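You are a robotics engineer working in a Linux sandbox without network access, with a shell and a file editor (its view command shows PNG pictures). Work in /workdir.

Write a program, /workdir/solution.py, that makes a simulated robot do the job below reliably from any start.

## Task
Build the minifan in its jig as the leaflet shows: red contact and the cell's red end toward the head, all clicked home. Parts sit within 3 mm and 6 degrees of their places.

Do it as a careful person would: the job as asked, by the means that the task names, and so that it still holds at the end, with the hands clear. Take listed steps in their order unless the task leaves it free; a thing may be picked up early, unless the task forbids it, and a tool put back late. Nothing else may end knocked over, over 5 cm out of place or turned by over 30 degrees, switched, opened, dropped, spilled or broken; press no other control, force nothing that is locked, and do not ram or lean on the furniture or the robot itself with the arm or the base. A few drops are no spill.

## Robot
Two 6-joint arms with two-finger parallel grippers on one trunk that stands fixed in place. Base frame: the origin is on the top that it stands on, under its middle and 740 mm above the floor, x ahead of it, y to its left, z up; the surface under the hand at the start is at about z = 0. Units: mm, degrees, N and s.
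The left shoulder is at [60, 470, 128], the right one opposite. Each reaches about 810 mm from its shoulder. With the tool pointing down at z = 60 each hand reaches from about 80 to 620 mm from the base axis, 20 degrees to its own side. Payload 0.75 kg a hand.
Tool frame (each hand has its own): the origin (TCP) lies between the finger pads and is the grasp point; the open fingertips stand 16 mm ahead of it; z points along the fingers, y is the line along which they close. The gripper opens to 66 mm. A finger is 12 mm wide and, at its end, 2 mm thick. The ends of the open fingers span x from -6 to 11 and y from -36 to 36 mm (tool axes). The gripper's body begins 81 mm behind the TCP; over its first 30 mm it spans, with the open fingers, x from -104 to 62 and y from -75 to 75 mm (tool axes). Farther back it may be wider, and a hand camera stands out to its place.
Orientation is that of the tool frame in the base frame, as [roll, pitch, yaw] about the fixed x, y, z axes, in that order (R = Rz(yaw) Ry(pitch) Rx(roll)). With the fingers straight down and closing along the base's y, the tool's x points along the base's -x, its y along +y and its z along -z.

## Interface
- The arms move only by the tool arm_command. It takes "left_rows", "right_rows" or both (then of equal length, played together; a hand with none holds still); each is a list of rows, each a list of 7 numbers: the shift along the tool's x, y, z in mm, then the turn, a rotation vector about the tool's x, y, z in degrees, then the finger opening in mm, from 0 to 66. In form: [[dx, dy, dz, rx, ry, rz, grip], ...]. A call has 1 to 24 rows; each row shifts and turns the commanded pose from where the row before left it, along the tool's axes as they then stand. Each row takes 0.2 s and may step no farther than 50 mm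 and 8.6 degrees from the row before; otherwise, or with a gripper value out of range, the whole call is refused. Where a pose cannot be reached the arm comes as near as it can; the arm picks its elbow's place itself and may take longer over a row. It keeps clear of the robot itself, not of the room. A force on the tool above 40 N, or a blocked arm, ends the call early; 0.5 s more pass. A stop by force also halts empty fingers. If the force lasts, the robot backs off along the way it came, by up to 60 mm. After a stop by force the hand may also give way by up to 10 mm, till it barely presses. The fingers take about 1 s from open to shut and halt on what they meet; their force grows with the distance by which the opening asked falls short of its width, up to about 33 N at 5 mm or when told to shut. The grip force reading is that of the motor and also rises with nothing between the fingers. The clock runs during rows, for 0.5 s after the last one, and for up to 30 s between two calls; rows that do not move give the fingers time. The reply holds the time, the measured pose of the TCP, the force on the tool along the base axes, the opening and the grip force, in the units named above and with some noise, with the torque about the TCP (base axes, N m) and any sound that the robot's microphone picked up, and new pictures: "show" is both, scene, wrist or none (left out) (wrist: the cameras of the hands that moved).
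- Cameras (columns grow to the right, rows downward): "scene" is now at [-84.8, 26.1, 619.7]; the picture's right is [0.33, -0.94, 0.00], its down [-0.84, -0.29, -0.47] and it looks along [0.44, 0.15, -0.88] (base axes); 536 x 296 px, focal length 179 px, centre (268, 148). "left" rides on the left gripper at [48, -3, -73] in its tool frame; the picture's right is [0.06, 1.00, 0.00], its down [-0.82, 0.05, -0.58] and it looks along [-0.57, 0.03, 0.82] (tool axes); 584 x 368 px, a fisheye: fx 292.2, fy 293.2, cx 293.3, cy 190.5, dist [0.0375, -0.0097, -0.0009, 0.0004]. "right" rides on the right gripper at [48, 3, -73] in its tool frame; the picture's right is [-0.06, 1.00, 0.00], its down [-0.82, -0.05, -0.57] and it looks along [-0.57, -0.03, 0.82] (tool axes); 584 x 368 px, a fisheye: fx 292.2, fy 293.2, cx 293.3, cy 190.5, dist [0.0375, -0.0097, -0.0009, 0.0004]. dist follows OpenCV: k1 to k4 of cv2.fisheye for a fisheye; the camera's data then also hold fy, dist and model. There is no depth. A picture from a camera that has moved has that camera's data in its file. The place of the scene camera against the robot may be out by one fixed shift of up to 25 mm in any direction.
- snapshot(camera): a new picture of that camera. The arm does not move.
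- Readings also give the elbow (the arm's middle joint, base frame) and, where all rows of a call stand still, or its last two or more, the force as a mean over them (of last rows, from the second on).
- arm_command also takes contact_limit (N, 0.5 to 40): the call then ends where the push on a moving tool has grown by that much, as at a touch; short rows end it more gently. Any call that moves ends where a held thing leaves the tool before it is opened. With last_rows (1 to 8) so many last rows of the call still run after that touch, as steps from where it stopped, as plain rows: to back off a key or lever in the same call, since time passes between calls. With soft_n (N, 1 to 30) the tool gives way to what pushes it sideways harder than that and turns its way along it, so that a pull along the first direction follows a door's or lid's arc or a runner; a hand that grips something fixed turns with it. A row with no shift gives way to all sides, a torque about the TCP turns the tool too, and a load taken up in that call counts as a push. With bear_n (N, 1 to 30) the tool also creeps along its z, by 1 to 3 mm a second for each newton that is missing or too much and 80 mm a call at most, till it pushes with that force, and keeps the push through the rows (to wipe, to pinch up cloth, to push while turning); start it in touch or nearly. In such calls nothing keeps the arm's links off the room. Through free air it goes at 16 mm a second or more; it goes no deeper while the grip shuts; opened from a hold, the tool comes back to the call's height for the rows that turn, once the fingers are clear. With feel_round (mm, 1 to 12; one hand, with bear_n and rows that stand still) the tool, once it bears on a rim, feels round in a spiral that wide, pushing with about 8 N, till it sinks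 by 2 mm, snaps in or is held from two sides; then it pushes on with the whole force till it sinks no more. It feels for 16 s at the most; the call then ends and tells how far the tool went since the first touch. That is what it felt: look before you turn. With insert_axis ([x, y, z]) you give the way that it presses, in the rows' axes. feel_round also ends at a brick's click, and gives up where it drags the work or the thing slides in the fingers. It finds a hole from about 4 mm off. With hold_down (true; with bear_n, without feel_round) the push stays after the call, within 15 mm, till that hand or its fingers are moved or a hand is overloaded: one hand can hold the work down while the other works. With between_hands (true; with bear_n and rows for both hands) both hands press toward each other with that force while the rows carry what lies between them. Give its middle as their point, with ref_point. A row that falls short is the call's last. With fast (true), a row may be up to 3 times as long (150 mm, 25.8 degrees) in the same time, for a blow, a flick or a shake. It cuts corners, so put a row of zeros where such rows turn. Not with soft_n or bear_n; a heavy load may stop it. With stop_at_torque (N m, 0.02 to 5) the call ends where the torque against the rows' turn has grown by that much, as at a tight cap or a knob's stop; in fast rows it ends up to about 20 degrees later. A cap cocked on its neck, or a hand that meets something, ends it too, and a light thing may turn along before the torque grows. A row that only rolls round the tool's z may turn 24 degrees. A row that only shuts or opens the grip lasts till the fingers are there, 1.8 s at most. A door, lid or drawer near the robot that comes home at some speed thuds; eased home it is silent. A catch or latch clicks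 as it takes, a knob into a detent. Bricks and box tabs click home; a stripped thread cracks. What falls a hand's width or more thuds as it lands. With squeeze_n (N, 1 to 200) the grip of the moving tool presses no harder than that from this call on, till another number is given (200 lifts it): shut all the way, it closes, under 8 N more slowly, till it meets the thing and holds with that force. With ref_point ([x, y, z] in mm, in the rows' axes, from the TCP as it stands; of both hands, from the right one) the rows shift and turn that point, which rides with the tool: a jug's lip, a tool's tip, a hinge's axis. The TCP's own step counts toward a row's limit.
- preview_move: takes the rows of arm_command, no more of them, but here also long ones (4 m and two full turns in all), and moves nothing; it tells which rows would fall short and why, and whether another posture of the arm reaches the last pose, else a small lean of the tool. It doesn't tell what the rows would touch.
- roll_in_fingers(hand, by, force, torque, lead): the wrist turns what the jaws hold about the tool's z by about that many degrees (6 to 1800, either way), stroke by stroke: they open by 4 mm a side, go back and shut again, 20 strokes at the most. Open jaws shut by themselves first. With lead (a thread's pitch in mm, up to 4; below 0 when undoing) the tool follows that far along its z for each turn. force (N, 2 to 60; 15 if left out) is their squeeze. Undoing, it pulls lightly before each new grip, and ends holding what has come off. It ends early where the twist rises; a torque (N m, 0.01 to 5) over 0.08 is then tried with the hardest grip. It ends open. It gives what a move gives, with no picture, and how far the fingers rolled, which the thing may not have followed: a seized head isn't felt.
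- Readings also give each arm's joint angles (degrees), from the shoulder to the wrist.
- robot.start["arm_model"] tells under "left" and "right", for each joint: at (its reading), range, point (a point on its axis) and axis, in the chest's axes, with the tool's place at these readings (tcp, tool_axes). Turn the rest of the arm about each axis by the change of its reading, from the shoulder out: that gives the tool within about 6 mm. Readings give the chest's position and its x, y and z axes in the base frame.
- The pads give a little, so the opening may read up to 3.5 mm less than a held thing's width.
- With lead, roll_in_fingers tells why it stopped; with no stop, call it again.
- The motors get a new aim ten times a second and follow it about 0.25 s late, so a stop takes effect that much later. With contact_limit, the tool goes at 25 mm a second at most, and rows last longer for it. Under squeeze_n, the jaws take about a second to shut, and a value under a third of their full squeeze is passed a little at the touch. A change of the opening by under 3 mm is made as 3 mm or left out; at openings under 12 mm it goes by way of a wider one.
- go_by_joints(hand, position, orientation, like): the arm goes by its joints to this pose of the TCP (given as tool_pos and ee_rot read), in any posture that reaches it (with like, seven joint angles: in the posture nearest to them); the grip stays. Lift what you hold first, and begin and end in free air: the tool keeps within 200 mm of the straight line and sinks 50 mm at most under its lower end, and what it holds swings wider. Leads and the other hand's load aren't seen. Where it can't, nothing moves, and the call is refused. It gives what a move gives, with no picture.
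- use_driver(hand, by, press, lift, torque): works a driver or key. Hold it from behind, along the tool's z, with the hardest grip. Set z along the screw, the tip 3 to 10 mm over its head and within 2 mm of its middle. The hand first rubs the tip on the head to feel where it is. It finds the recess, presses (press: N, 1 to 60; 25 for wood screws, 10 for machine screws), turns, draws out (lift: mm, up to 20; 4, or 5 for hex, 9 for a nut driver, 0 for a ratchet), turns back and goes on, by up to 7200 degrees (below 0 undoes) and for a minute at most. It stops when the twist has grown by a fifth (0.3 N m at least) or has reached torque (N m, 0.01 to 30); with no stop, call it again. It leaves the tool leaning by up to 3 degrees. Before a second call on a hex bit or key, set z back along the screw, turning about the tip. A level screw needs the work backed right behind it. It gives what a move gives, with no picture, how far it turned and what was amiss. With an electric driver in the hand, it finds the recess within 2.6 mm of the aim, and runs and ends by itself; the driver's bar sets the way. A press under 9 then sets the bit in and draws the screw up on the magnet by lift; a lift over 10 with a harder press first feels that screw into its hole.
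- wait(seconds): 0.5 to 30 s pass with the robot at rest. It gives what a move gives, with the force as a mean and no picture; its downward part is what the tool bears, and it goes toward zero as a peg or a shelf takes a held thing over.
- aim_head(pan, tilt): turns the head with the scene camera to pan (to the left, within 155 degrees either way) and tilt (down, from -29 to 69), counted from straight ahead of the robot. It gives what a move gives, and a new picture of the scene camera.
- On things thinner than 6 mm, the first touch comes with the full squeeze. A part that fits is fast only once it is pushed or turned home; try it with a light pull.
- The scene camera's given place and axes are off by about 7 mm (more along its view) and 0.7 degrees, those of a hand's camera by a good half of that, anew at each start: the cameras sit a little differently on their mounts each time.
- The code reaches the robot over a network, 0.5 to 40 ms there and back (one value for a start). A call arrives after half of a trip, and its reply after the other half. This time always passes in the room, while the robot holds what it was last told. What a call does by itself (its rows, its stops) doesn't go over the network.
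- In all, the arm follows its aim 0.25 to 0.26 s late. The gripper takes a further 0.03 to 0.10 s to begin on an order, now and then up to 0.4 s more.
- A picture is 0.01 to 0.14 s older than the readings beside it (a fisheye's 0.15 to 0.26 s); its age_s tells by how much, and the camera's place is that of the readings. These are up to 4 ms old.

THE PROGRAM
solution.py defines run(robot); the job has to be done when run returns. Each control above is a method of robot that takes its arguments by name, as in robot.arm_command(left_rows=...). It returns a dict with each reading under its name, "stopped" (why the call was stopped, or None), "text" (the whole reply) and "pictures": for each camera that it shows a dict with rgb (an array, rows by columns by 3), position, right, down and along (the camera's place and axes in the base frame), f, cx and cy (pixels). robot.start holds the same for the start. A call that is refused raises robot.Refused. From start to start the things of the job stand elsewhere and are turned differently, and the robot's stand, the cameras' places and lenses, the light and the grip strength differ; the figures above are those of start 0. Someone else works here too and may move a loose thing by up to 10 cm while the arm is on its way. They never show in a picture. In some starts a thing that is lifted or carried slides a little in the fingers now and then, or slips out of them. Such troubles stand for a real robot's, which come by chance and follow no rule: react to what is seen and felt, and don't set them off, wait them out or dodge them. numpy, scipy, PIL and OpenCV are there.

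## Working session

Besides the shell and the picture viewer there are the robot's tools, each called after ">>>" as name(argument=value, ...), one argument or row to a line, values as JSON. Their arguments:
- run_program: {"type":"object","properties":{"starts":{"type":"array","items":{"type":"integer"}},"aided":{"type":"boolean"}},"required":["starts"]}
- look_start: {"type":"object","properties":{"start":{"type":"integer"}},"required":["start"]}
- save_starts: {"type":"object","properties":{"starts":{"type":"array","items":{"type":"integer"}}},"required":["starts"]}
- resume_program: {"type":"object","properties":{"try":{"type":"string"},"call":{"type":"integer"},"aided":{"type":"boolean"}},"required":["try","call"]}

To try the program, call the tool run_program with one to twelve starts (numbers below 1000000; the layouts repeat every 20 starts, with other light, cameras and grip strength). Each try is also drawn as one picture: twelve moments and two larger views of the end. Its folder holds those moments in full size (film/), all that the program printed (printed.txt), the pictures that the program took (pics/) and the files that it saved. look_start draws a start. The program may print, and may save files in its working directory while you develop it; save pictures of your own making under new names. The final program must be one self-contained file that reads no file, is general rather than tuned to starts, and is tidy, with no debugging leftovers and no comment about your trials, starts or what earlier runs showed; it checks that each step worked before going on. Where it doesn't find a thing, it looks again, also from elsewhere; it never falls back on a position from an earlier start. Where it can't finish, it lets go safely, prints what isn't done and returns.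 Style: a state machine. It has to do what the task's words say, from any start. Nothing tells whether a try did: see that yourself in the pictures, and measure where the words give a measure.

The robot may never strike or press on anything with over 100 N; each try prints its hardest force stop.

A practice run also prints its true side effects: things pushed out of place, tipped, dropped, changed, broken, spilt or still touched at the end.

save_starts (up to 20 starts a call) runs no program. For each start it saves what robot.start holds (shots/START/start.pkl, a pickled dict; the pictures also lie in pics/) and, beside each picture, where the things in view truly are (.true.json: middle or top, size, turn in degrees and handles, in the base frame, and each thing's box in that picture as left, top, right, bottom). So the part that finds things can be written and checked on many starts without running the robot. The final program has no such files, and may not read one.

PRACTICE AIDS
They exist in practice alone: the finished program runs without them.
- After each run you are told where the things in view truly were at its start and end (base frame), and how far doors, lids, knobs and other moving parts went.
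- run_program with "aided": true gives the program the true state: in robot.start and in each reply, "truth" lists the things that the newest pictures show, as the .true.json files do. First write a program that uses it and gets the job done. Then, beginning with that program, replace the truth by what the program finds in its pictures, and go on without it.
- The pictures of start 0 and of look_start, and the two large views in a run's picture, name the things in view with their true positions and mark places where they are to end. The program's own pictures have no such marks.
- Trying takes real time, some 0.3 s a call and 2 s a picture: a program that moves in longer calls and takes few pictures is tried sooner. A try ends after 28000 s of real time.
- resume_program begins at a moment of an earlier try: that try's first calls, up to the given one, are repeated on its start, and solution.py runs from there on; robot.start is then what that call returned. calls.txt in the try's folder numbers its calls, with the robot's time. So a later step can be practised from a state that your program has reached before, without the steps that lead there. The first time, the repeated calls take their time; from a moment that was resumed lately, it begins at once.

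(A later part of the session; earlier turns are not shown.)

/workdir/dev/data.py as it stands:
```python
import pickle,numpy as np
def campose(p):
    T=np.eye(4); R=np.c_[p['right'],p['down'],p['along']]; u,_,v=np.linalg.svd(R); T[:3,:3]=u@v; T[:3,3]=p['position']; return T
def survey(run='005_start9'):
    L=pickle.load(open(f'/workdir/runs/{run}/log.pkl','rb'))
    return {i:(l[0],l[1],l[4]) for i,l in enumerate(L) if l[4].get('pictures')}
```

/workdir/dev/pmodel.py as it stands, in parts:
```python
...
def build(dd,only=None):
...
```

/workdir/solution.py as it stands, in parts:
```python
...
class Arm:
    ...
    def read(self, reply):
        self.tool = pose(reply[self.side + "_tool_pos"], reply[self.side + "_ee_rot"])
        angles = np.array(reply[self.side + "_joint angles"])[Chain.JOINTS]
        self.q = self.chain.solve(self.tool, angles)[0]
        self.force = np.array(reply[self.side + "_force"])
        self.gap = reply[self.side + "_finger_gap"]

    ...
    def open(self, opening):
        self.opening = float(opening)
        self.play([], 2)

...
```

```bash
cd /workdir && cat src/e_see.py src/f_plan.py
```

```text
# ---------------------------------------------------------------- looking

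COARSE = ("wide", "wide", "wide", "near", "near", "fine")
CLOSE = ("wide", "near", "fine", "fine")
FINE = ("fine", "fine")
LYING_DOUBT = (4, 4, 0.1, 0.1, 0.1, 8)


def finger_bodies(T, gap):
    return [(FINGERS[side], T @ pose((0, side * gap / 2, 0))) for side in (1, -1)]


def patches(mask, least):
    count, labels, stats, _ = cv2.connectedComponentsWithStats(grown(mask, 1).astype(np.uint8))
    found = [mask & (labels == k) for k in range(1, count) if stats[k, cv2.CC_STAT_AREA] >= least]
    return [patch for patch in found if patch.sum() >= least]


def on_level(rays, camera, height):
    """Where rays (3 x ...) of a camera meet a level plane, and the area that each pixel covers."""
    rays = np.moveaxis(rays, 0, -1) @ camera[:3, :3].T
    reach = (camera[2, 3] - height) / np.maximum(-rays[..., 2], 0.05)
    return camera[:3, 3] + rays * reach[..., None], reach ** 3 / (camera[2, 3] - height)


class View:
    """One picture from a hand's camera, and what can be told from it."""

    def __init__(self, arm, places):
        self.arm, self.places = arm, places
        self.rgb = arm.picture()
        self.lens = arm.lenses[1]

    @property
    def camera(self):
        return self.arm.hand @ self.arm.camera

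    def bodies(self, hand, parts, play=(0, 0, 0)):
        back = inv(hand @ self.arm.camera)
        return ([(BOARD, back @ pose((*play[:2], 0), (0, 0, play[2]))), (SHELL, back)]
                + [(part.solids, back @ self.places[part]) for part in parts]
                + finger_bodies(inv(self.arm.camera), self.arm.gap))

    def fit(self, place, trusted, spread, stages):
        return Fit(self.rgb, self.arm.lenses, place, trusted, spread, self.camera[2, :3], stages)

    def find_fingers(self):
        """Measures where the camera sits on the hand."""
        back = inv(self.arm.camera)
        wall = ([box("wood", (-900, 900), (-900, 900), (300, 301))], np.eye(4))
        grey = np.minimum(self.rgb.max(-1, keepdims=True), 130).repeat(3, -1)
        fit = Fit(grey, self.arm.lenses, lambda x: finger_bodies(back @ twist(x), self.arm.gap) + [wall],
                  2, (4, 4, 4, 0.5, 0.5, 0.5), np.array([0, 0, -1.0]), COARSE + ("fine",))
        if min(fit.support(0)[1], fit.support(1)[1]) < 0.4:
            return False
        self.arm.camera = inv(back @ twist(fit.x))
        return True

    def find_jig(self):
        """Takes the largest teal patch for the shell, and checks that against the model."""
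        self.arm.calibration = Calibration(self.arm.chain, pose((0, 0, BOARD_TOP)))
        spots, areas = on_level(self.lens.rays, self.camera, 5)
        teal = coloured(tones(blur(self.rgb.astype(np.float32), 1)), "teal")
        teal &= self.lens.usable & (np.abs(spots[..., :2]).max(-1) < 700)
        patch = max(patches(teal, 500), key=np.sum, default=None)
        if patch is None:
            return False
        points = spots[patch][:, :2]
        middle = np.average(points, axis=0, weights=areas[patch])
        axis = np.linalg.eigh(np.cov(points.T, aweights=areas[patch]))[1][:, 1]
        middle = middle + axis * np.mean(np.percentile((points - middle) @ axis, (0.3, 99.7)))
        trials = []
        for way in (axis, -axis):
            yaw = np.degrees(np.arctan2(way[1], way[0]))
            jig = pose((*(middle + 62.6 * way), BOARD_TOP), (0, 0, yaw))
            self.arm.calibration = Calibration(self.arm.chain, jig)
            trials.append((self.measure(stages=COARSE).share, self.arm.calibration))
        share, self.arm.calibration = max(trials, key=lambda trial: trial[0])
        return share > 0.55

    def measure(self, part=None, place=None, doubt=(), fitted=(), held=False, stages=CLOSE):
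        """Finds the hand against the jig and, if given, a part near where it is believed to be.

        A held part's place is counted in the hand's frame, any other's in the jig's.
        """
        arm = self.arm
        hand, (root, gain) = arm.hand, arm.calibration.doubt(arm.q)
        others = sorted((p for p in self.places if p is not part), key=lambda p: p not in fitted)

        def part_place(x):
            return place @ pose(part.grip) @ twist(x[9:]) @ inv(pose(part.grip))

        def scene(x):
            now = hand @ twist(root @ x[:6])
            if part is None:
                return self.bodies(now, others, x[6:9])
            back = inv(arm.camera) if held else inv(now @ arm.camera)
            return [(part.solids, back @ part_place(x))] + self.bodies(now, others, x[6:9])

        first = part is not None
        trusted = first + 2 + sum(p in fitted for p in others)
        fit = self.fit(scene, trusted, np.r_[np.ones(6), SHELL_PLAY, doubt], stages)
        points, share = fit.support(range(first, trusted))
        if points > 30 and share > 0.4:
            arm.calibration.learn(gain, fit.x[:6], fit.cover[:6, :6])
        if part is None:
            return Sight(np.eye(4), points, share)
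        return Sight(part_place(fit.x), *fit.support(0))

    def search(self, parts):
        """Looks over the board for parts whose places are not known, and notes those it finds."""
        rgb, known = blur(self.rgb.astype(np.float32), 0.7), None
        for colour, (_, _, paints) in COLOURS.items():
            wanted = [part for part in parts if part.colour == colour]
            if not wanted:
                continue
            if known is None:
                bodies = self.bodies(self.arm.hand, self.places)
                known = Drawing(self.lens, bodies, self.camera[2, :3])
                seen = tones(rgb / colour_cast(known, rgb))
                clear = self.lens.usable & ~grown(known.body >= len(bodies) - 2, 5)
            free = clear & grown(known.body >= 0, 8) & ~grown(painted(known.paint, paints), 2)
            found = [self.identify(wanted, patch, free, clear)
                     for patch in patches(coloured(seen, colour) & free, 12)]
            for _, part, place in sorted(filter(None, found), key=lambda match: match[0]):
                self.places[part], known = nearest_twin(part, place, np.eye(4)), None

    def identify(self, parts, patch, free, clear):
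        """The score, part and place that explain a patch of colour best, or None."""
        guesses = [(overlap, part, place) for part in parts
                   for overlap, place in self.guesses(part, patch, free, clear)]
        matches = []
        for overlap, part, place in sorted(guesses, key=lambda guess: -guess[0])[:5]:
            sight = self.check(part, place)
            if sight.points >= 8 and sight.share > 0.5:
                matches.append((overlap * sight.share ** 2, part, sight.place))
        return max(matches, key=lambda match: match[0], default=None)

    def guesses(self, part, patch, free, clear):
        """The places at which a part would cover a patch of its colour best."""
        camera = self.camera

        def middle(mask):
            return on_level(self.lens.rays[:, mask].mean(1), camera, 10)[0] * (1, 1, 0)

        def drawn(place):
            drawing = Drawing(self.lens, [(part.solids, inv(camera) @ place)], camera[2, :3])
            mask = painted(drawing.paint, COLOURS[part.colour][2]) & free & (drawing.body == 0)
            return mask & ((drawing.light > 0.5) | ~painted(drawing.paint, ["steel"]))

        def in_full_view(place):
            pixels = self.lens.project(apply(inv(camera) @ place, part.outline))
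            return sample(np.pad(clear, 1).astype(np.float32), pixels[None] + 1).mean() > 0.8

        aim, scored = middle(patch), []
        if not on_board(aim, 5) or norm(aim[:2] - camera[:2, 3]) > camera[2, 3]:
            return []
        if not 0.3 < drawn(pose(aim)).sum() / patch.sum() < 4:
            return []
        for yaw in np.arange(0, part.period or 1, min(part.period / 6, 15) or 1):
            place = pose(aim, (0, 0, yaw))
            mask = drawn(place)
            if mask.any():
                place[:3, 3] += aim - middle(mask)
                mask = drawn(place)
            scored.append(((mask & patch).sum() / (mask | patch).sum(), place))
        return [(overlap, place) for k, (overlap, place) in enumerate(scored)
                if overlap >= max(0.33, scored[k - 1][0], scored[(k + 1) % len(scored)][0])
                and in_full_view(place)]

    def check(self, part, place, doubt=LYING_DOUBT, stages=("near",) + FINE, heading=0):
        """Fits one part alone; its doubt is counted along its own axes, turned by a heading."""
        back, pivot = inv(self.camera), pose(part.grip) @ turned(heading)
        rest = self.bodies(self.arm.hand, [other for other in self.places if other is not part])

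        def moved(x):
            return place @ pivot @ twist(x) @ inv(pivot)

        fit = self.fit(lambda x: [(part.solids, back @ moved(x))] + rest, 1, doubt, stages)
        return Sight(moved(fit.x), *fit.support(0), np.sqrt(fit.cover[2, 2]))

    def recognise(self, part, loose, fitted):
        """Checks from close by that a part, not one like it, lies about where it was seen."""
        sight = self.measure(part, self.places[part], LYING_DOUBT, fitted, stages=COARSE)
        alike = [other for other in loose if other.colour == part.colour]
        earlier = {other: self.places.pop(other) for other in alike if other in self.places}
        self.search(alike)
        taken = any(norm(self.places[other][:2, 3] - sight.place[:2, 3]) < 15
                    for other in alike if other in self.places)
        if part not in self.places and (taken or sight.share < 0.6):
            return False
        earlier[part] = sight.place
        for other, place in earlier.items():
            self.places.setdefault(other, place)
        if part.period == 360:
            ways = [self.check(part, self.places[part] @ turned(yaw)) for yaw in (0, 180)]
            self.places[part] = max(ways, key=lambda way: way.points * way.share).place
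        return True


@dataclass
class Sight:
    """A fitted place, how many edge points of the picture bear it out, and their share."""

    place: np.ndarray
    points: int
    share: float
    depth_doubt: float = np.inf


def on_board(point, margin):
    return (BOARD_X[0] + margin < point[0] < BOARD_X[1] - margin
            and BOARD_Y[0] + margin < point[1] < BOARD_Y[1] - margin)


# ---------------------------------------------------------------- choosing grasps

FINGERTIP = np.array([3.25, 0, 16])
FINGER_EDGE = np.array([-1.5, 0, 16])     # the lowest edge of a leaning fingertip
LEANS = (10, 15, 20, 25, 30)
AWKWARD = 6.5


def leaning(point, azimuth, lean):
    """The hand with its fingertips at a point, leaning so that the camera looks down on them."""
    return pose(point, (180, -lean, azimuth)) @ pose(-FINGERTIP)


def raised(T, height):
    return pose((0, 0, height)) @ T


def strain(arm, hand):
    """How near its limits an arm comes at a pose and above it; infinite if too near."""
    low, high = arm.posture(hand), arm.posture(raised(hand, 50))
    if low is None or high is None or high[2] < 20:
        return np.inf
    if abs(low[5]) > 165 or abs(low[3]) > 80 or not 25 < low[4] < 120:
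        return np.inf
    return (max(70 - low[2], 0) / 15) ** 2 + max(abs(low[5]) - 145, 0) / 10 + abs(low[3]) / 40


def finger_points(gap):
    """Points all over the ends of both fingers and the underside of the gripper's body."""
    points = [(x, y, -81) for x in (-104, -50, 0, 62) for y in (-75, 0, 75)]
    for back in (0, 3, 6, 10, 15, 22, 30, 40):
        for x in np.linspace(-1.5 - 0.39 * back, 8 + 0.2 * back, 3):
            for y in (gap / 2, gap / 2 + 2 + 0.41 * back):
                points += [(x, y, 16 - back), (x, -y, 16 - back)]
    return np.array(points)


def distance(points, bodies):
    """About how far the nearest of some points is from bodies, each given as (solids, pose)."""
    least = np.inf
    for solids, T in bodies:
        for solid in solids:
            local = apply(inv(T @ solid.at), points)
            gaps = (local @ solid.normals.T - solid.offsets).max(1)
            if solid.radius:
                gaps = np.maximum(gaps, np.hypot(local[:, 0], local[:, 1]) - solid.radius)
            for x, y, radius in solid.bores:
                gaps = np.maximum(gaps, radius - np.hypot(local[:, 0] - x, local[:, 1] - y))
            least = min(least, gaps.min())
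    return least


@dataclass
class Plan:
    """Which hand takes a part, how it holds it, and where it takes it."""

    cost: float
    arm: Arm
    part: Part
    azimuth: float
    lean: float
    goal: np.ndarray
    final: bool = False     # whether the goal is the part's seat, or a spot on the board

    @property
    def grasp(self):
        return leaning(self.part.grip, self.azimuth, self.lean)

    @property
    def mouth(self):
        """How far above the goal the part may first meet something."""
        return self.part.mouth if self.final else 3

    @property
    def bottom(self):
        """A part that stops this near its goal has arrived, and has only slid in the fingers."""
        return min(self.part.mouth - 2, 4) if self.final else 9


def grasps(arm, part, place, obstacles, choice=None):
    """The cost of each grasp, by azimuth and lean, in which an arm can hold a part at a place."""
    costs = {}
    for azimuth, lean in choice or product(range(0, 360, 15 if part.any_side else 180), LEANS):
        hand = place @ leaning(part.grip, azimuth, lean)
        if hand[:2, 0] @ arm.outward(place) > -0.3 and (cost := strain(arm, hand)) < np.inf:
            room = distance(apply(hand, finger_points(part.width + 10)), obstacles)
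            costs[azimuth, lean] = cost + abs(lean - 15) / 20 + 2 * max(2 - room, 0)
    return costs


def best_plan(arms, part, place, goals, obstacles):
    """The easiest way to take a part from a place to one of some goals, or None."""
    plans = []
    for arm in arms:
        taking = grasps(arm, part, place, obstacles)
        for goal in goals if taking else ():
            swing = abs(wrap(yaw_of(goal) - yaw_of(place))) / 100
            plans += [Plan(taking[key] + cost + swing, arm, part, *key, goal)
                      for key, cost in grasps(arm, part, goal, obstacles).items() if key in taking]
    return min(plans, key=lambda plan: plan.cost, default=None)


def free_spots(part, yaws, obstacles):
    """Places on the board beside the fan where a part can be put down, the nearest first."""
    spots = [pose((x, y, 0), (0, 0, yaw)) for y in (70, -70, 110, -110, 160, -160, 220, -220)
             for x in range(-185, 40, 45) for yaw in yaws]
    return [spot for spot in spots if distance(apply(spot, part.outline), obstacles) > 14
            and all(on_board(point, 3) for point in apply(spot, part.outline))]


def plan_move(arms, part, place, obstacles):
    """The plan that takes a part to its seat or, if that is awkward, to a better place first."""
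    plan = best_plan(arms, part, place, seats(part), obstacles)
    if plan is not None:
        plan.final = True
        if plan.cost < AWKWARD:
            return plan
    least = np.inf if plan is None else plan.cost - 2
    for spot in free_spots(part, {0, round(yaw_of(place) / 60) * 30}, obstacles)[:16]:
        first = best_plan(arms, part, place, [spot], obstacles)
        second = first and best_plan(arms, part, spot, seats(part), obstacles)
        if second and second.cost < AWKWARD and first.cost + second.cost < least:
            plan, least = first, first.cost + second.cost
    return plan


def plan_put_down(plan, obstacles):
    """The plan that puts a held part down on the board, or None."""
    key = plan.azimuth, plan.lean
    spots = free_spots(plan.part, [yaw_of(plan.goal)], obstacles)[:16]
    costs = [grasps(plan.arm, plan.part, spot, obstacles, [key]).get(key, np.inf) for spot in spots]
    if min(costs, default=np.inf) == np.inf:
        return None
    return replace(plan, goal=spots[np.argmin(costs)], final=False)


def centred(part, held):
    """A part's pose in the hand once the fingers have drawn it into their middle."""
    if not part.any_side:
        turn = Rotation.align_vectors([(0, np.sign(held[1, 1]), 0)], [held[:3, 1]])[0]
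        pivot = pose(apply(held, part.grip))
        held = pivot @ twist(np.r_[0, 0, 0, turn.as_rotvec(degrees=True)]) @ inv(pivot) @ held
    return pose((0, -apply(held, part.grip)[1], 0)) @ held


def seats(part):
    """The poses in which a part is home: more than one if it looks the same when turned."""
    step = part.period if part.period > 60 else 360
    return [pose(part.seat, (0, 0, yaw)) for yaw in np.arange(0, 360, step)]


def nearest_twin(part, place, old):
    """Of the places in which a part looks the same, the one that is turned the least from old."""
    turn = yaw_of(inv(place) @ old)
    return place @ turned(turn - wrap(turn, part.period) if part.period else turn)
```

```bash
cd /workdir && cat src/g_task.py; cat dev/hook.py; ls runs
```

```text
# ---------------------------------------------------------------- the job

CARRY_HEIGHT = 60           # clear of the tallest thing on the board
SUNK = 2.5                  # a part this near its seat is past the rim
PATIENCE = 10               # setbacks that one part may cause
HELD_DOUBT = (0.4, 0.3, 0.2, 0.3, 0.3, 0.5)
SLID_DOUBT = (0.7, 0.4, 3, 0.3, 4, 0.7)
SEATED_DOUBT = (1, 1, 1.5, 2, 2, 2)
PARKED = np.array([25.0, -25, 105, 0, 100, 25])
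FIRST_LOOKOUTS = [(290, 130), (290, 280), (380, 130), (200, 130), (380, 300), (290, 0)]
LOOKOUTS = [(-130, 200), (-50, 200), (-160, 60), (-50, 320), (-200, 320), (-50, 60), (-230, 170)]
PROBES = [(0, 0), (0, 0), (-0.8, 0), (0, 0), (0.8, 0), (0, 0.8), (0, -0.8), (-1.5, 0), (1.5, 0)]


class Job:
    """The state machine: each state does one step, checks it, and returns the next state."""

    def __init__(self, robot):
        self.arms = [Arm(robot, side) for side in ("left", "right")]
        self.todo = list(KIT)
        self.places = {}        # where the parts lie or sit, in the jig's frame
        self.held = None        # the pose of the current part in the hand
        self.origin = None      # where it was picked up
        self.lost = False       # whether it has just gone missing near the hand
        self.arm = self.plan = None
        self.setbacks = self.jams = 0

    def run(self):
        state = self.find_jig
        while state:
            try:
                state = state()
            except Stopped as reason:
                state = self.set_back(reason)

    # ---- what is known

    @property
    def part(self):
        return self.todo[0]

    @property
    def fitted(self):
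        return [part for part in KIT if part not in self.todo]

    @property
    def height(self):
        """How far the held part is above its goal."""
        return (self.arm.hand @ self.held)[2, 3] - self.plan.goal[2, 3]

    def holding(self):
        return self.arm.opening == 0 and abs(self.arm.gap + 1 - self.part.width) < 3.5

    def obstacles(self):
        parts = [(part.solids, place) for part, place in self.places.items() if part is not self.part]
        return [(BOARD[1:], np.eye(4)), (SHELL, np.eye(4))] + parts

    def lose_track(self, reason):
        """Something has moved, so the places of all loose parts are in doubt."""
        for part in self.todo:
            self.places.pop(part, None)
        self.lost = True
        raise Stopped(reason)

    def lookouts(self):
        """The arms and places to look for a part from, the likeliest first."""
        arms = sorted(self.arms, key=lambda arm: arm is not self.arm)
        x, y = self.arm.hand[:2, 3]
        nearby = [(self.arm, x - 70, y), (self.arm, x, y)] if self.lost else []
        shift = 12 * (self.setbacks % 4)
        return nearby + [(arm, x + shift, (y - shift) * arm.sign)
                         for places in (LOOKOUTS[:2], LOOKOUTS[2:]) for arm in arms for x, y in places]

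    # ---- common moves

    def view(self):
        return View(self.arm, self.places)

    def take_turn(self, arm):
        if self.arm not in (None, arm):
            self.park()
        self.arm = arm

    def park(self):
        self.travel(self.arm.calibration.hand(PARKED))

    def travel(self, goal):
        """Takes the hand up, across and down to a pose, clear of all that is on the board."""
        arm, last = self.arm, self.arm.hand
        least = CARRY_HEIGHT + (0 if self.held is None else self.part.grip[2])
        above = [arm.in_reach(raised(hand, max(least - apply(hand, FINGERTIP)[2], 0)))
                 for hand in (last, goal)]
        for stop in above + [goal]:
            if norm(difference(stop, last)) > 2:
                arm.move(stop)
            last = stop

    def over_goal(self, height):
        """The hand with its part above the goal; after a jam it tries a little to one side."""
        aside = PROBES[self.jams % len(PROBES)] if height > SUNK else (0, 0)
        return pose((*aside, height)) @ self.plan.goal @ inv(self.held)

    def bear(self, depth, push):
        """Lets the held part sink by up to some depth, pushing with a force if it cannot."""
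        limits = np.array([0.4, 0.4, 1, 1, 1, 1])
        self.arm.nudge(self.over_goal(self.height - depth), self.held[:3, 3], 3 / limits, push)

    def push_home(self, depth, forces):
        for force in forces:
            if not self.arm.snapped:
                self.bear(depth, force)
        self.arm.ease()

    def look_at_held(self):
        """Measures the part in the hand; only a wide part shows how far it has slid or tipped."""
        part, arm = self.part, self.arm
        if not self.holding():
            raise Stopped(f"the {part.name} has left the hand")
        view = self.view()
        held = view.measure(part, self.held, HELD_DOUBT, self.fitted, held=True).place
        loose = view.check(part, arm.hand @ self.held, SLID_DOUBT, CLOSE, self.plan.azimuth)
        slide = difference(loose.place, arm.hand @ self.held)
        if loose.depth_doubt < 0.45 and (abs(slide[2]) > 1.8 or norm(slide[3:5]) > 3):
            held = inv(arm.hand) @ loose.place
        self.held = nearest_twin(part, held, self.held)

    # ---- states

    def find_jig(self):
        for self.arm in self.arms:
            self.park()
        for arm in reversed(self.arms):
            self.take_turn(arm)
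            for x, y in FIRST_LOOKOUTS:
                self.travel(inv(arm.calibration.jig) @ pose((x, y * arm.sign, 230), (180, 0, 180)))
                view = self.view()
                if view.find_fingers() and view.find_jig():
                    break
            else:
                print("The jig is not to be seen.")
                return self.give_up
        return self.find_part

    def find_part(self):
        for arm, x, y in self.lookouts():
            if self.part not in self.places:
                self.take_turn(arm)
                self.travel(arm.in_reach(pose((x, y, 190), (180, 0, 180))))
                view = self.view()
                view.measure(fitted=self.fitted, stages=COARSE)
                view.search([part for part in self.todo if part not in self.places])
        self.lost = False
        if self.part not in self.places:
            raise Stopped(f"the {self.part.name} is not to be seen")
        return self.choose_grasp

    def choose_grasp(self):
        self.plan = plan_move(self.arms, self.part, self.places[self.part], self.obstacles())
        if self.plan is None:
            self.lose_track(f"the {self.part.name} seems to be out of reach")
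        self.take_turn(self.plan.arm)
        return self.approach

    def approach(self):
        part, place = self.part, self.places[self.part]
        self.arm.opening = 66.0
        self.travel(self.arm.in_reach(raised(place @ self.plan.grasp, 65)))
        if not self.view().recognise(part, self.todo, self.fitted):
            self.lose_track(f"the {part.name} is not where it was")
        self.places[part] = nearest_twin(part, self.places[part], place)
        shift = difference(self.places[part], place)
        return self.pick if norm(shift[:2]) < 15 and abs(shift[5]) < 15 else self.choose_grasp

    def pick(self):
        part, arm, grasp = self.part, self.arm, self.plan.grasp
        arm.opening = part.width + 14.0
        for height in (part.top - part.grip[2] + 8, 1.5):
            goal = raised(self.places[part] @ grasp, height)
            arm.move(goal, 50)
            arm.settle(goal, FINGERTIP, 2, 3, 3)
            sight = self.view().measure(part, self.places[part], LYING_DOUBT, self.fitted)
            if sight.share < 0.45:
                self.lose_track(f"the {part.name} is not between the fingers")
            self.places[part] = nearest_twin(part, sight.place, self.places[part])
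        if not arm.settle(self.places[part] @ grasp, FINGERTIP, 1, 0.9):
            raise Stopped(f"the fingers do not come to rest round the {part.name}")
        arm.open(0)
        if not self.holding():
            self.lose_track(f"the fingers missed the {part.name}")
        self.origin, arm.snapped = self.places.pop(part), False
        self.held = centred(part, inv(arm.hand) @ self.origin)
        arm.move(raised(arm.hand, 12), 30)
        return self.carry

    def carry(self):
        self.travel(self.over_goal(self.plan.mouth + 14))
        return self.align

    def align(self):
        for height, across in ((7, 1.0), (3, 0.5)):
            self.look_at_held()
            self.arm.settle(self.over_goal(self.plan.mouth + height), self.held[:3, 3], across, 1.5)
        return self.lower

    def lower(self):
        push = 0
        while self.height > SUNK and push <= 8 and not self.arm.snapped:
            before = self.height
            self.bear(min(3, before - 1), push)
            push = push + 2 if before - self.height < 0.4 else max(push - 2, 0)
        if self.arm.snapped or self.height <= max(SUNK, self.plan.bottom):
            return self.press
        self.jams += 1
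        return self.set_back(f"the {self.part.name} does not go in", self.back_out)

    def back_out(self):
        """Lifts a jammed part for another try; every third time it is put down for a new grip."""
        self.arm.move(self.over_goal(self.plan.mouth + 8), 30)
        plan = plan_put_down(self.plan, self.obstacles()) if self.jams % 3 == 0 else None
        if plan is None:
            return self.align
        self.plan = plan
        return self.carry

    def press(self):
        clicks = self.part.clicks and self.plan.final
        self.push_home(0.5, range(3, 31, 3) if clicks else (2, 4, 6))
        return self.release

    def release(self):
        arm, part = self.arm, self.part
        arm.open(part.width + 9)
        self.held, self.places[part] = None, self.plan.goal
        arm.calibration.loosen()
        arm.move(raised(arm.hand, 22), 50)
        return self.press_on_top if part.clicks and self.plan.final and not arm.snapped else self.verify

    def press_on_top(self):
        """Pushes a part home with the fingertips, as the grip alone could not."""
        arm, part = self.arm, self.part
        touch = pose((0, 0, part.top))
        touch[:3, :3] = self.plan.grasp[:3, :3]
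        self.held = inv(touch @ pose(-FINGER_EDGE))
        arm.open(0.55 * part.width)
        arm.move(self.over_goal(8), 30)
        arm.settle(self.over_goal(8), FINGER_EDGE, 1, 2)
        self.push_home(2, [0, 0, 0, *range(0, 37, 3)])
        self.held = None
        arm.move(raised(arm.hand, 15), 50)
        arm.open(part.width + 9)
        return self.verify

    def verify(self):
        part, goal = self.part, self.plan.goal
        sight = self.view().measure(part, goal, SEATED_DOUBT, self.fitted)
        place = nearest_twin(part, sight.place, goal)
        if not self.plan.final:
            return self.choose_grasp
        seated = sight.share > 0.3 and norm(difference(place, goal)[:3]) < 3
        if self.arm.snapped if part.clicks else seated:
            self.todo.pop(0)
            self.setbacks = self.jams = 0
            return self.find_part if self.todo else self.finish
        if sight.share <= 0.3:
            self.lose_track(f"the {part.name} is not in its place")
        self.places[part] = place
        return self.set_back(f"the {part.name} is not home", self.pick)

    def set_back(self, reason, remedy=None):
        print(f"Setback: {reason}.")
        self.setbacks += 1
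        return (remedy or self.recover) if self.setbacks <= PATIENCE else self.give_up

    def recover(self):
        arm = self.arm
        if self.held is not None and self.holding():
            return self.release if arm.snapped else self.carry
        self.lost |= self.held is not None
        self.held = None
        arm.open(min(max(arm.gap + 9, 20), 66))
        return self.find_part

    def give_up(self):
        """Puts back what is in the hand, moves clear and says what is left to do."""
        with suppress(Stopped):
            if self.held is not None and self.holding():
                self.travel(raised(self.origin @ inv(self.held), 10))
                self.arm.move(self.origin @ inv(self.held), 15)
        with suppress(Stopped):
            self.held = None
            self.arm.open(min(self.arm.gap + 9, 66))
            self.park()
        print("Not fitted: " + ", ".join(part.name for part in self.todo) + ".")
        return None

    def finish(self):
        with suppress(Stopped):
            self.park()
        print("The minifan is built.")
        return None


def run(robot):
    Job(robot).run()


# ======================= DEV HOOK =======================
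import pickle, time, traceback, functools, os
np.set_printoptions(linewidth=220, suppress=True, precision=2)
LOG = []; LINES = []; FITS = []; STATE = {'t': 0, 'call': 0, 'pic': 0, 'job': None, 'truth': None}
def say(*a):
    LINES.append('%6.1f #%d ' % (STATE['t'], STATE['call']) + ' '.join(str(x) for x in a))
def overlay(fit, zoom=2):
    im = cv2.resize(fit.rgb[:, :, ::-1], None, fx=zoom, fy=zoom, interpolation=cv2.INTER_CUBIC)
    if not hasattr(fit, 'debug'): return im
    px, n, res, w, model, seen = fit.debug; k = fit.rgb.shape[1] / model.shape[1]
    for p, l in zip(px, fit.likeness):
        q = np.rint((p + .5) * k * zoom - .5).astype(int); cv2.circle(im, tuple(map(int, q)), 1, (0, 255, 0) if l > 0.6 else (0, 0, 255), -1)
    return im
class Spy:
    def __init__(s, robot): s.robot = robot; s.start = robot.start
    def __getattr__(s, name):
        f = getattr(s.robot, name)
        if not callable(f) or name == 'Refused': return f
        def g(**k):
            r = f(**k); STATE['t'] = r.get('t', STATE['t']); STATE['call'] += 1
            if r.get('truth'): STATE['truth'] = r['truth']
            LOG.append((name, k, {a: b for a, b in r.items() if a != 'pictures'}))
            STATE['reply'] = r
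            extra = {a: b for a, b in r.items() if a not in s.start and b and a != 'truth' and 'allow' not in a and 'mean' not in a}
            if r.get('stopped') or extra: say('   !!', r.get('stopped'), extra)
            return r
        return g
_fi = Fit.__init__
def _init(self, *a, **k): _fi(self, *a, **k); FITS.append(self); del FITS[:-3]
Fit.__init__ = _init
TRUE = {'motor': 'small motor', 'rotor': 'fan rotor', 'grille': 'fan grille', 'centre cap': 'grille centre cap', 'button': 'push button', 'red contact': 'red contact plate', 'black contact': 'black contact plate', 'cell': 'battery cell'}
def truth(part):
    T = {t['name']: t for t in STATE['truth'] or []}; t = T.get(TRUE.get(part.name, part.name)); b = T.get('minifan jig board')
    if b: STATE['Y'] = b['centre'][1]
    if not t or 'Y' not in STATE: return ''
    return ' TRUE %s z%d yaw%d tilt%d' % ((np.array(t['centre'][:2]) - (447, STATE['Y'])).astype(int), t['foot_top_z'][0] - 21, t['yaw'] + 90, t['tilt'])
_ck = View.check
def _check(self, part, place, doubt=LYING_DOUBT, *a, **k):
    s = _ck(self, part, place, doubt, *a, **k)
    if doubt is SLID_DOUBT: say('      slid? %.2f/%d' % (s.share, s.points), FITS[-1].x, '%.2f' % s.depth_doubt)
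    return s
View.check = _check
_be = Job.bear
def _bear(self, depth, push):
    _be(self, depth, push); say('      bear %.1f %d' % (depth, push), 'off', difference(self.arm.hand @ self.held, self.plan.goal), 'F', self.arm.force)
Job.bear = _bear
_me = View.measure
VIEWS = []
def _measure(self, part=None, place=None, doubt=(), fitted=(), held=False, stages=CLOSE):
    import copy
    arm = self.arm; h0 = arm.hand
    VIEWS.append(dict(call=STATE['call'], side=arm.side, q=arm.q.copy(), gap=arm.gap, camera=arm.camera.copy(), state=arm.calibration.state.copy(), cover=arm.calibration.cover.copy(), jig=arm.calibration.jig.copy(),
        places={p.name: T.copy() for p, T in self.places.items()}, part=part and part.name, place=place, doubt=doubt, fitted=[p.name for p in fitted], held=held, stages=stages))
    s = _me(self, part, place, doubt, fitted, held, stages); f = FITS[-1]
    first = part is not None
    t = f'   see jig {f.support(range(first, f.trusted))[1]:.2f}/{f.support(range(first, f.trusted))[0]} dhand {difference(arm.hand @ pose(FINGERTIP), h0 @ pose(FINGERTIP))}'
    if part: t += f' {part.name} {s.share:.2f}/{s.points} d {f.x[9:]} at {untwist((arm.hand if held else np.eye(4)) @ s.place)}'
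    if part: t += truth(part)
    say(t); cv2.imwrite('v%04d.jpg' % STATE['call'], overlay(f), [cv2.IMWRITE_JPEG_QUALITY, 80])
    return s
View.measure = _measure
_se = View.search
def _search(self, parts):
    _se(self, parts); say('   search', {p.name: (self.places[p][:2, 3].round(1).tolist(), round(yaw_of(self.places[p]))) for p in parts if p in self.places})
View.search = _search
_st = Arm.settle
def _settle(self, goal, pivot, *a, **k):
    c = STATE['call']; m0 = difference(goal @ pose(pivot), self.hand @ pose(pivot)); ok = _st(self, goal, pivot, *a, **k)
    say('   settle', ok, STATE['call'] - c, m0, '->', difference(goal @ pose(pivot), self.hand @ pose(pivot))); return ok
Arm.settle = _settle
_mv = Arm.move
def _move(self, goal, *a, **k):
    _mv(self, goal, *a, **k); say('   move', self.side, apply(goal, FINGERTIP), 'miss', difference(goal, self.hand), 'q', self.q.round(0))
Arm.move = _move
def _run(self):
    state = self.find_jig; STATE['job'] = self
    while state:
        say(state.__name__, self.todo[0].name if self.todo else '')
        try: state = state()
        except Stopped as reason:
            say('STOPPED', reason); state = self.set_back(reason)
Job.run = _run
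def run(robot):
    try: Job(Spy(robot)).run()
    except Exception: say(traceback.format_exc()); print('CRASH')
    finally:
        open('log.txt', 'w').write('\n'.join(LINES) + '\n'); pickle.dump((LOG, VIEWS, {k: v for k, v in robot.start.items() if k != 'pictures'}), open('log.pkl', 'wb'))
002_start2
003_start2
004_start8
005_start9
006_start9
007_start9
008_start9
009_start9
010_start9
011_start9
012_start2
012_start9
013_start1
013_start13
013_start4
013_start9
014_start1
014_start13
014_start3
014_start4
014_start6
014_start9
015_start20
015_start22
015_start25
015_start27
015_start30
015_start31
015_start32
015_start34
015_start35
015_start36
015_start37
015_start38
016_start20
016_start22
016_start25
```

```bash
cd /workdir && sed -i '/self.debug = /d' src/c_align.py && cat > build.sh <<'EOF'
#!/bin/bash
# usage: build.sh            -> final solution.py
#        build.sh dev [x.py] -> with logging hook (and an experiment file)
cd /workdir
cat src/[a-z]_*.py > solution.py
if [ "$1" = dev ]; then
  sed -i 's/^\(        \)self.body, self.likeness = body, .*/&\n\1self.debug = (pixels, normals, target - slopes @ change, weight, model, seen)/' solution.py
  cat dev/hook.py >> solution.py; shift; for f in "$@"; do cat $f >> solution.py; done
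fi
python3 -c "import ast;ast.parse(open('solution.py').read())" && wc -l solution.py
EOF
./build.sh dev && grep -n "self.debug" solution.py; ./build.sh; head -20 src/a_geom.py; python3 -m pyflakes solution.py 2>&1 | head; cat dev/lib.py | head -30; for r in 016_start20 016_start22 016_start25; do echo == $r; cat runs/$r/printed.txt; done
```

```text
1582 solution.py
570:        self.debug = (pixels, normals, target - slopes @ change, weight, model, seen)
1492 solution.py
from contextlib import suppress
from dataclasses import dataclass, replace
from itertools import product

import cv2
import numpy as np
from scipy.spatial import ConvexHull
from scipy.spatial.transform import Rotation


class Stopped(Exception):
    """A move ended early or could not be made."""


# ---------------------------------------------------------------- poses

def pose(xyz=(0, 0, 0), rpy=(0, 0, 0)):
    T = np.eye(4)
    T[:3, :3] = Rotation.from_euler("xyz", rpy, degrees=True).as_matrix()
    T[:3, 3] = xyz
python3.13: No module named pyflakes
import sys,time; sys.path.insert(0,'/workdir/dev')
import glob
for f in sorted(glob.glob('/workdir/src/[a-f]_*.py')): exec(compile(open(f).read(),f,'exec'))
from data import *; from sheet import sheet
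np.set_printoptions(linewidth=200,suppress=True,precision=2)
def lenses(p): return {k:Lens(p,k) for k in (1,2)}
def overlay(fit,zoom=2,crop=None,gamma=1):
    rgb=(255*(fit.rgb/255.)**gamma).astype(np.uint8)
    im=cv2.resize(rgb[:,:,::-1],None,fx=zoom,fy=zoom,interpolation=cv2.INTER_CUBIC)
    px,n,res,w,model,seen=fit.debug; k=fit.rgb.shape[1]/model.shape[1]
    for p,l in zip(px,fit.likeness):
        q=np.rint((p+.5)*k*zoom-.5).astype(int); cv2.circle(im,tuple(map(int,q)),1 if zoom>2 else 0,(0,255,0) if l>0.6 else (0,0,255),-1)
    if crop: x0,y0,x1,y1=[int(c*zoom) for c in crop]; im=im[y0:y1,x0:x1]
    return im.copy()
def ortho(rgb,lens,T,xs,ys,z,res):
    X,Y=np.meshgrid(np.arange(xs[0],xs[1],1/res),np.arange(ys[1],ys[0],-1/res))
    px=lens.project(apply(T,np.dstack([X,Y,0*X+z]))).astype(np.float32)
    return cv2.remap(rgb[:,:,::-1],px[...,0],px[...,1],cv2.INTER_CUBIC)
def grid(im,xs,ys,res,step=10):
    im=im.copy()
    for x in np.arange(np.ceil(xs[0]/step)*step,xs[1],step):
        u=int(round((x-xs[0])*res)); cv2.line(im,(u,0),(u,8),(255,255,255),1); cv2.putText(im,'%d'%x,(u+2,18),0,0.36,(255,255,255),1)
        for y in np.arange(np.ceil(ys[0]/step)*step,ys[1],step): cv2.circle(im,(u,int(round((ys[1]-y)*res))),1,(0,255,255),-1)
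    for y in np.arange(np.ceil(ys[0]/step)*step,ys[1],step):
        cv2.putText(im,'%d'%y,(1,int((ys[1]-y)*res)+4),0,0.36,(255,255,255),1)
    return im

FITS=[]
_fi=Fit.__init__
def _init(self,*a,**k): _fi(self,*a,**k); FITS.append(self); del FITS[:-30]
== 016_start20
Setback: the circuit board seems to be out of reach.
Setback: the circuit board seems to be out of reach.
The minifan is built.
== 016_start22
Setback: the battery lid does not go in.
The minifan is built.
== 016_start25
Setback: the black contact is not where it was.
The minifan is built.
```

```bash
cd /workdir && cat dev/ctx.sh dev/show.sh dev/exp3.py; grep -n -B8 -A6 "STOPPED" runs/016_start20/log.txt | cut -c1-260 | head -70; echo; grep -n -B8 -A10 "STOPPED" runs/016_start25/log.txt | cut -c1-260 | head -50
```

```text
#!/bin/bash
# ctx.sh RUN PATTERN before after
grep -E -B$3 -A$4 "$2" /workdir/runs/$1/log.txt | sed -E 's/dhand \[[^]]*\]//; s/ +/ /g; s/\[ /[/g; s/ \]/]/g' | cut -c1-190
#!/bin/bash
# show.sh run part  -> log lines of this part's states
awk -v p="$2" '{ if ($3 ~ /^[a-z_]+$/ && substr($0, index($0,$3)-2, 1) != " ") { n=$0; sub(/^ *[0-9.]+ #[0-9]+ [a-z_]+ /,"",n); on = (n==p) } if (on) print }' /workdir/runs/$1/log.txt | cut -c1-200
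# force the fallbacks: every part is put down once and regripped; click parts are pressed from the top
DONE=set()
_lower=Job.lower
def lower(self):
    if self.plan.final and self.part not in DONE:
        DONE.add(self.part); self.jams=3
        return self.back_out
    return _lower(self)
Job.lower=lower
def press(self):
    self.push_home(0.5,(2,))
    return self.release
Job.press=press
505- 429.9 #406       bear 2.0 0 off [-0.88 -0.14  2.12 -0.11 -0.01  0.03] F [-2.8  1.   1.7]
506- 430.6 #407    !! None {'heard': 'snap'}
507- 430.6 #407       bear 2.0 3 off [-0.35 -0.56  0.67 -0.36 -0.26  0.08] F [-0.7 -1.3  8.5]
508- 432.3 #409    move left [ 0.76 -5.01 66.62] miss [-0.61  0.49  1.19 -0.06 -0.22  0.24] q [ 42.  33.  67.   9.  69. 141.]
509- 433.4 #410 verify centre cap
510- 434.1 #411    see jig 0.75/2147 dhand [-0.54  0.26  0.18  0.07 -0.05 -0.02] centre cap 1.00/135 d [-0.15  0.08 -2.04 -0.91 -0.85  0.09] at [-0.08  0.01 36.36 -0.91 -0.85  0.09] TRUE [0 0] z38 yaw1 tilt0
511- 434.1 #411 find_part circuit board
512- 434.1 #411 choose_grasp circuit board
513: 434.1 #411 STOPPED the circuit board seems to be out of reach
514- 434.1 #411 recover circuit board
515- 439.4 #412 find_part circuit board
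516- 443.0 #413    move left [-73.57   2.39 174.  ] miss [-1.68 -0.12 -2.07  0.15 -0.09 -0.19] q [ 50.  34.  42.  -0. 105.  47.]
517- 443.7 #414    see jig 0.74/1475 dhand [ 0.11 -0.18  0.07  0.01 -0.13  0.04]
518- 443.7 #414    search {'red contact': ([-117.0, -124.9], -1), 'black contact': ([-117.1, -206.5], -1)}
519- 445.6 #415    move left [-24.34  24.04 174.  ] miss [-3.08 -1.5  -4.85  0.22  0.3  -0.42] q [ 45.  42.  27.  -0. 112.  42.]
520- 446.3 #416    see jig 0.77/1434 dhand [-0.21  0.2  -0.16  0.03 -0.06 -0.08]
521- 446.3 #416    search {'switch cover': ([22.1, -119.6], 0), 'battery lid': ([-0.9, -211.1], 0)}
522- 449.4 #417    move left [-121.25  188.    174.  ] miss [ 3.7  -0.03 -0.61  0.87  1.04  0.3 ] q [37. -4. 99. -0. 86. 34.]
523- 450.1 #418    see jig 0.88/822 dhand [-0.31  0.13 -0.06  0.03  0.03  0.01]
524- 450.1 #418    search {'circuit board': ([-170.5, 120.5], 180)}
525- 450.1 #418 choose_grasp circuit board
526: 450.1 #418 STOPPED the circuit board seems to be out of reach
527- 450.1 #418 recover circuit board
528- 455.9 #419 find_part circuit board
529- 457.1 #420    move left [-195.83  188.86  174.  ] miss [ 1.54 -4.24  0.52  0.33  0.3  -0.01] q [ 45. -15. 109.  -0.  87.  42.]
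530- 457.8 #421    see jig 0.95/885 dhand [-0.1  -0.15 -0.01  0.02 -0.03 -0.1 ]
531- 457.8 #421    search {'circuit board': ([-171.3, 120.1], 0), 'button': ([-175.8, 200.4], 0)}
532- 457.8 #421 choose_grasp circuit board

915- 825.1 #770    see jig 0.74/1515 dhand [-0.1  -0.08 -0.04 -0.06  0.    0.11] red contact 1.00/64 d [-0.38  0.45  0.56 -0.12 -0.06  0.3 ] at [-90.07   0.43   3.16  -0.12  -0.06   0.3 ] TRUE [-90   0] z3 yaw0 tilt0
916- 825.1 #770 find_part black contact
917- 825.1 #770 choose_grasp black contact
918- 825.1 #770 approach black contact
919- 826.3 #771    move left [-90.07   0.84  60.  ] miss [ 0.02 -0.58  0.55 -0.11  0.12  0.18] q [  61.   25.   83.  -20.   66. -111.]
920- 842.4 #774    move left [-21.98 319.23  76.  ] miss [ 0.83  1.43 -3.93  0.93  0.88  0.07] q [  8.  -1. 115.   9.  55. 135.]
921- 843.1 #775    see jig 0.99/350 dhand [ 0.37 -0.23  0.08 -0.11  0.04 -0.11] black contact 0.00/0 d [-0.  0.  0. -0. -0.  0.] at [-21.98 319.23   0.    -0.     0.   -49.14] TRUE [-117 -205] z0 yaw0 tilt0
922- 843.1 #775    search {}
923: 843.1 #775 STOPPED the black contact is not where it was
924- 843.1 #775 recover black contact
925- 844.3 #776 find_part black contact
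926- 848.4 #777    move left [-100.61  323.1   174.  ] miss [ 1.29  0.19 -0.62  0.45  0.12 -0.53] q [ 16. -11. 105.  -5.  86.  21.]
927- 849.1 #778    see jig 0.89/660 dhand [ 0.13 -0.04  0.12  0.   -0.09 -0.11]
928- 849.1 #778    search {}
929- 850.6 #779    move left [-30.61 323.1  174.  ] miss [-0.11 -0.48  3.68 -0.04 -0.43  0.15] q [14.  3. 91. -5. 88. 17.]
930- 851.3 #780    see jig 0.82/548 dhand [-0.07  0.06  0.06  0.04 -0.02 -0.1 ]
931- 851.3 #780    search {}
932- 853.3 #781    move left [-121.25  188.    174.  ] miss [ 0.11 -0.18 -4.81  0.25  0.42  0.35] q [40. -3. 96. -5. 87. 43.]
933- 854.1 #782    see jig 0.88/921 dhand [-0.11  0.07  0.44  0.06  0.03 -0.  ]
```

```bash
cd /workdir && ./build.sh && cp solution.py dev/sol_017.py
```

```text
1492 solution.py
```

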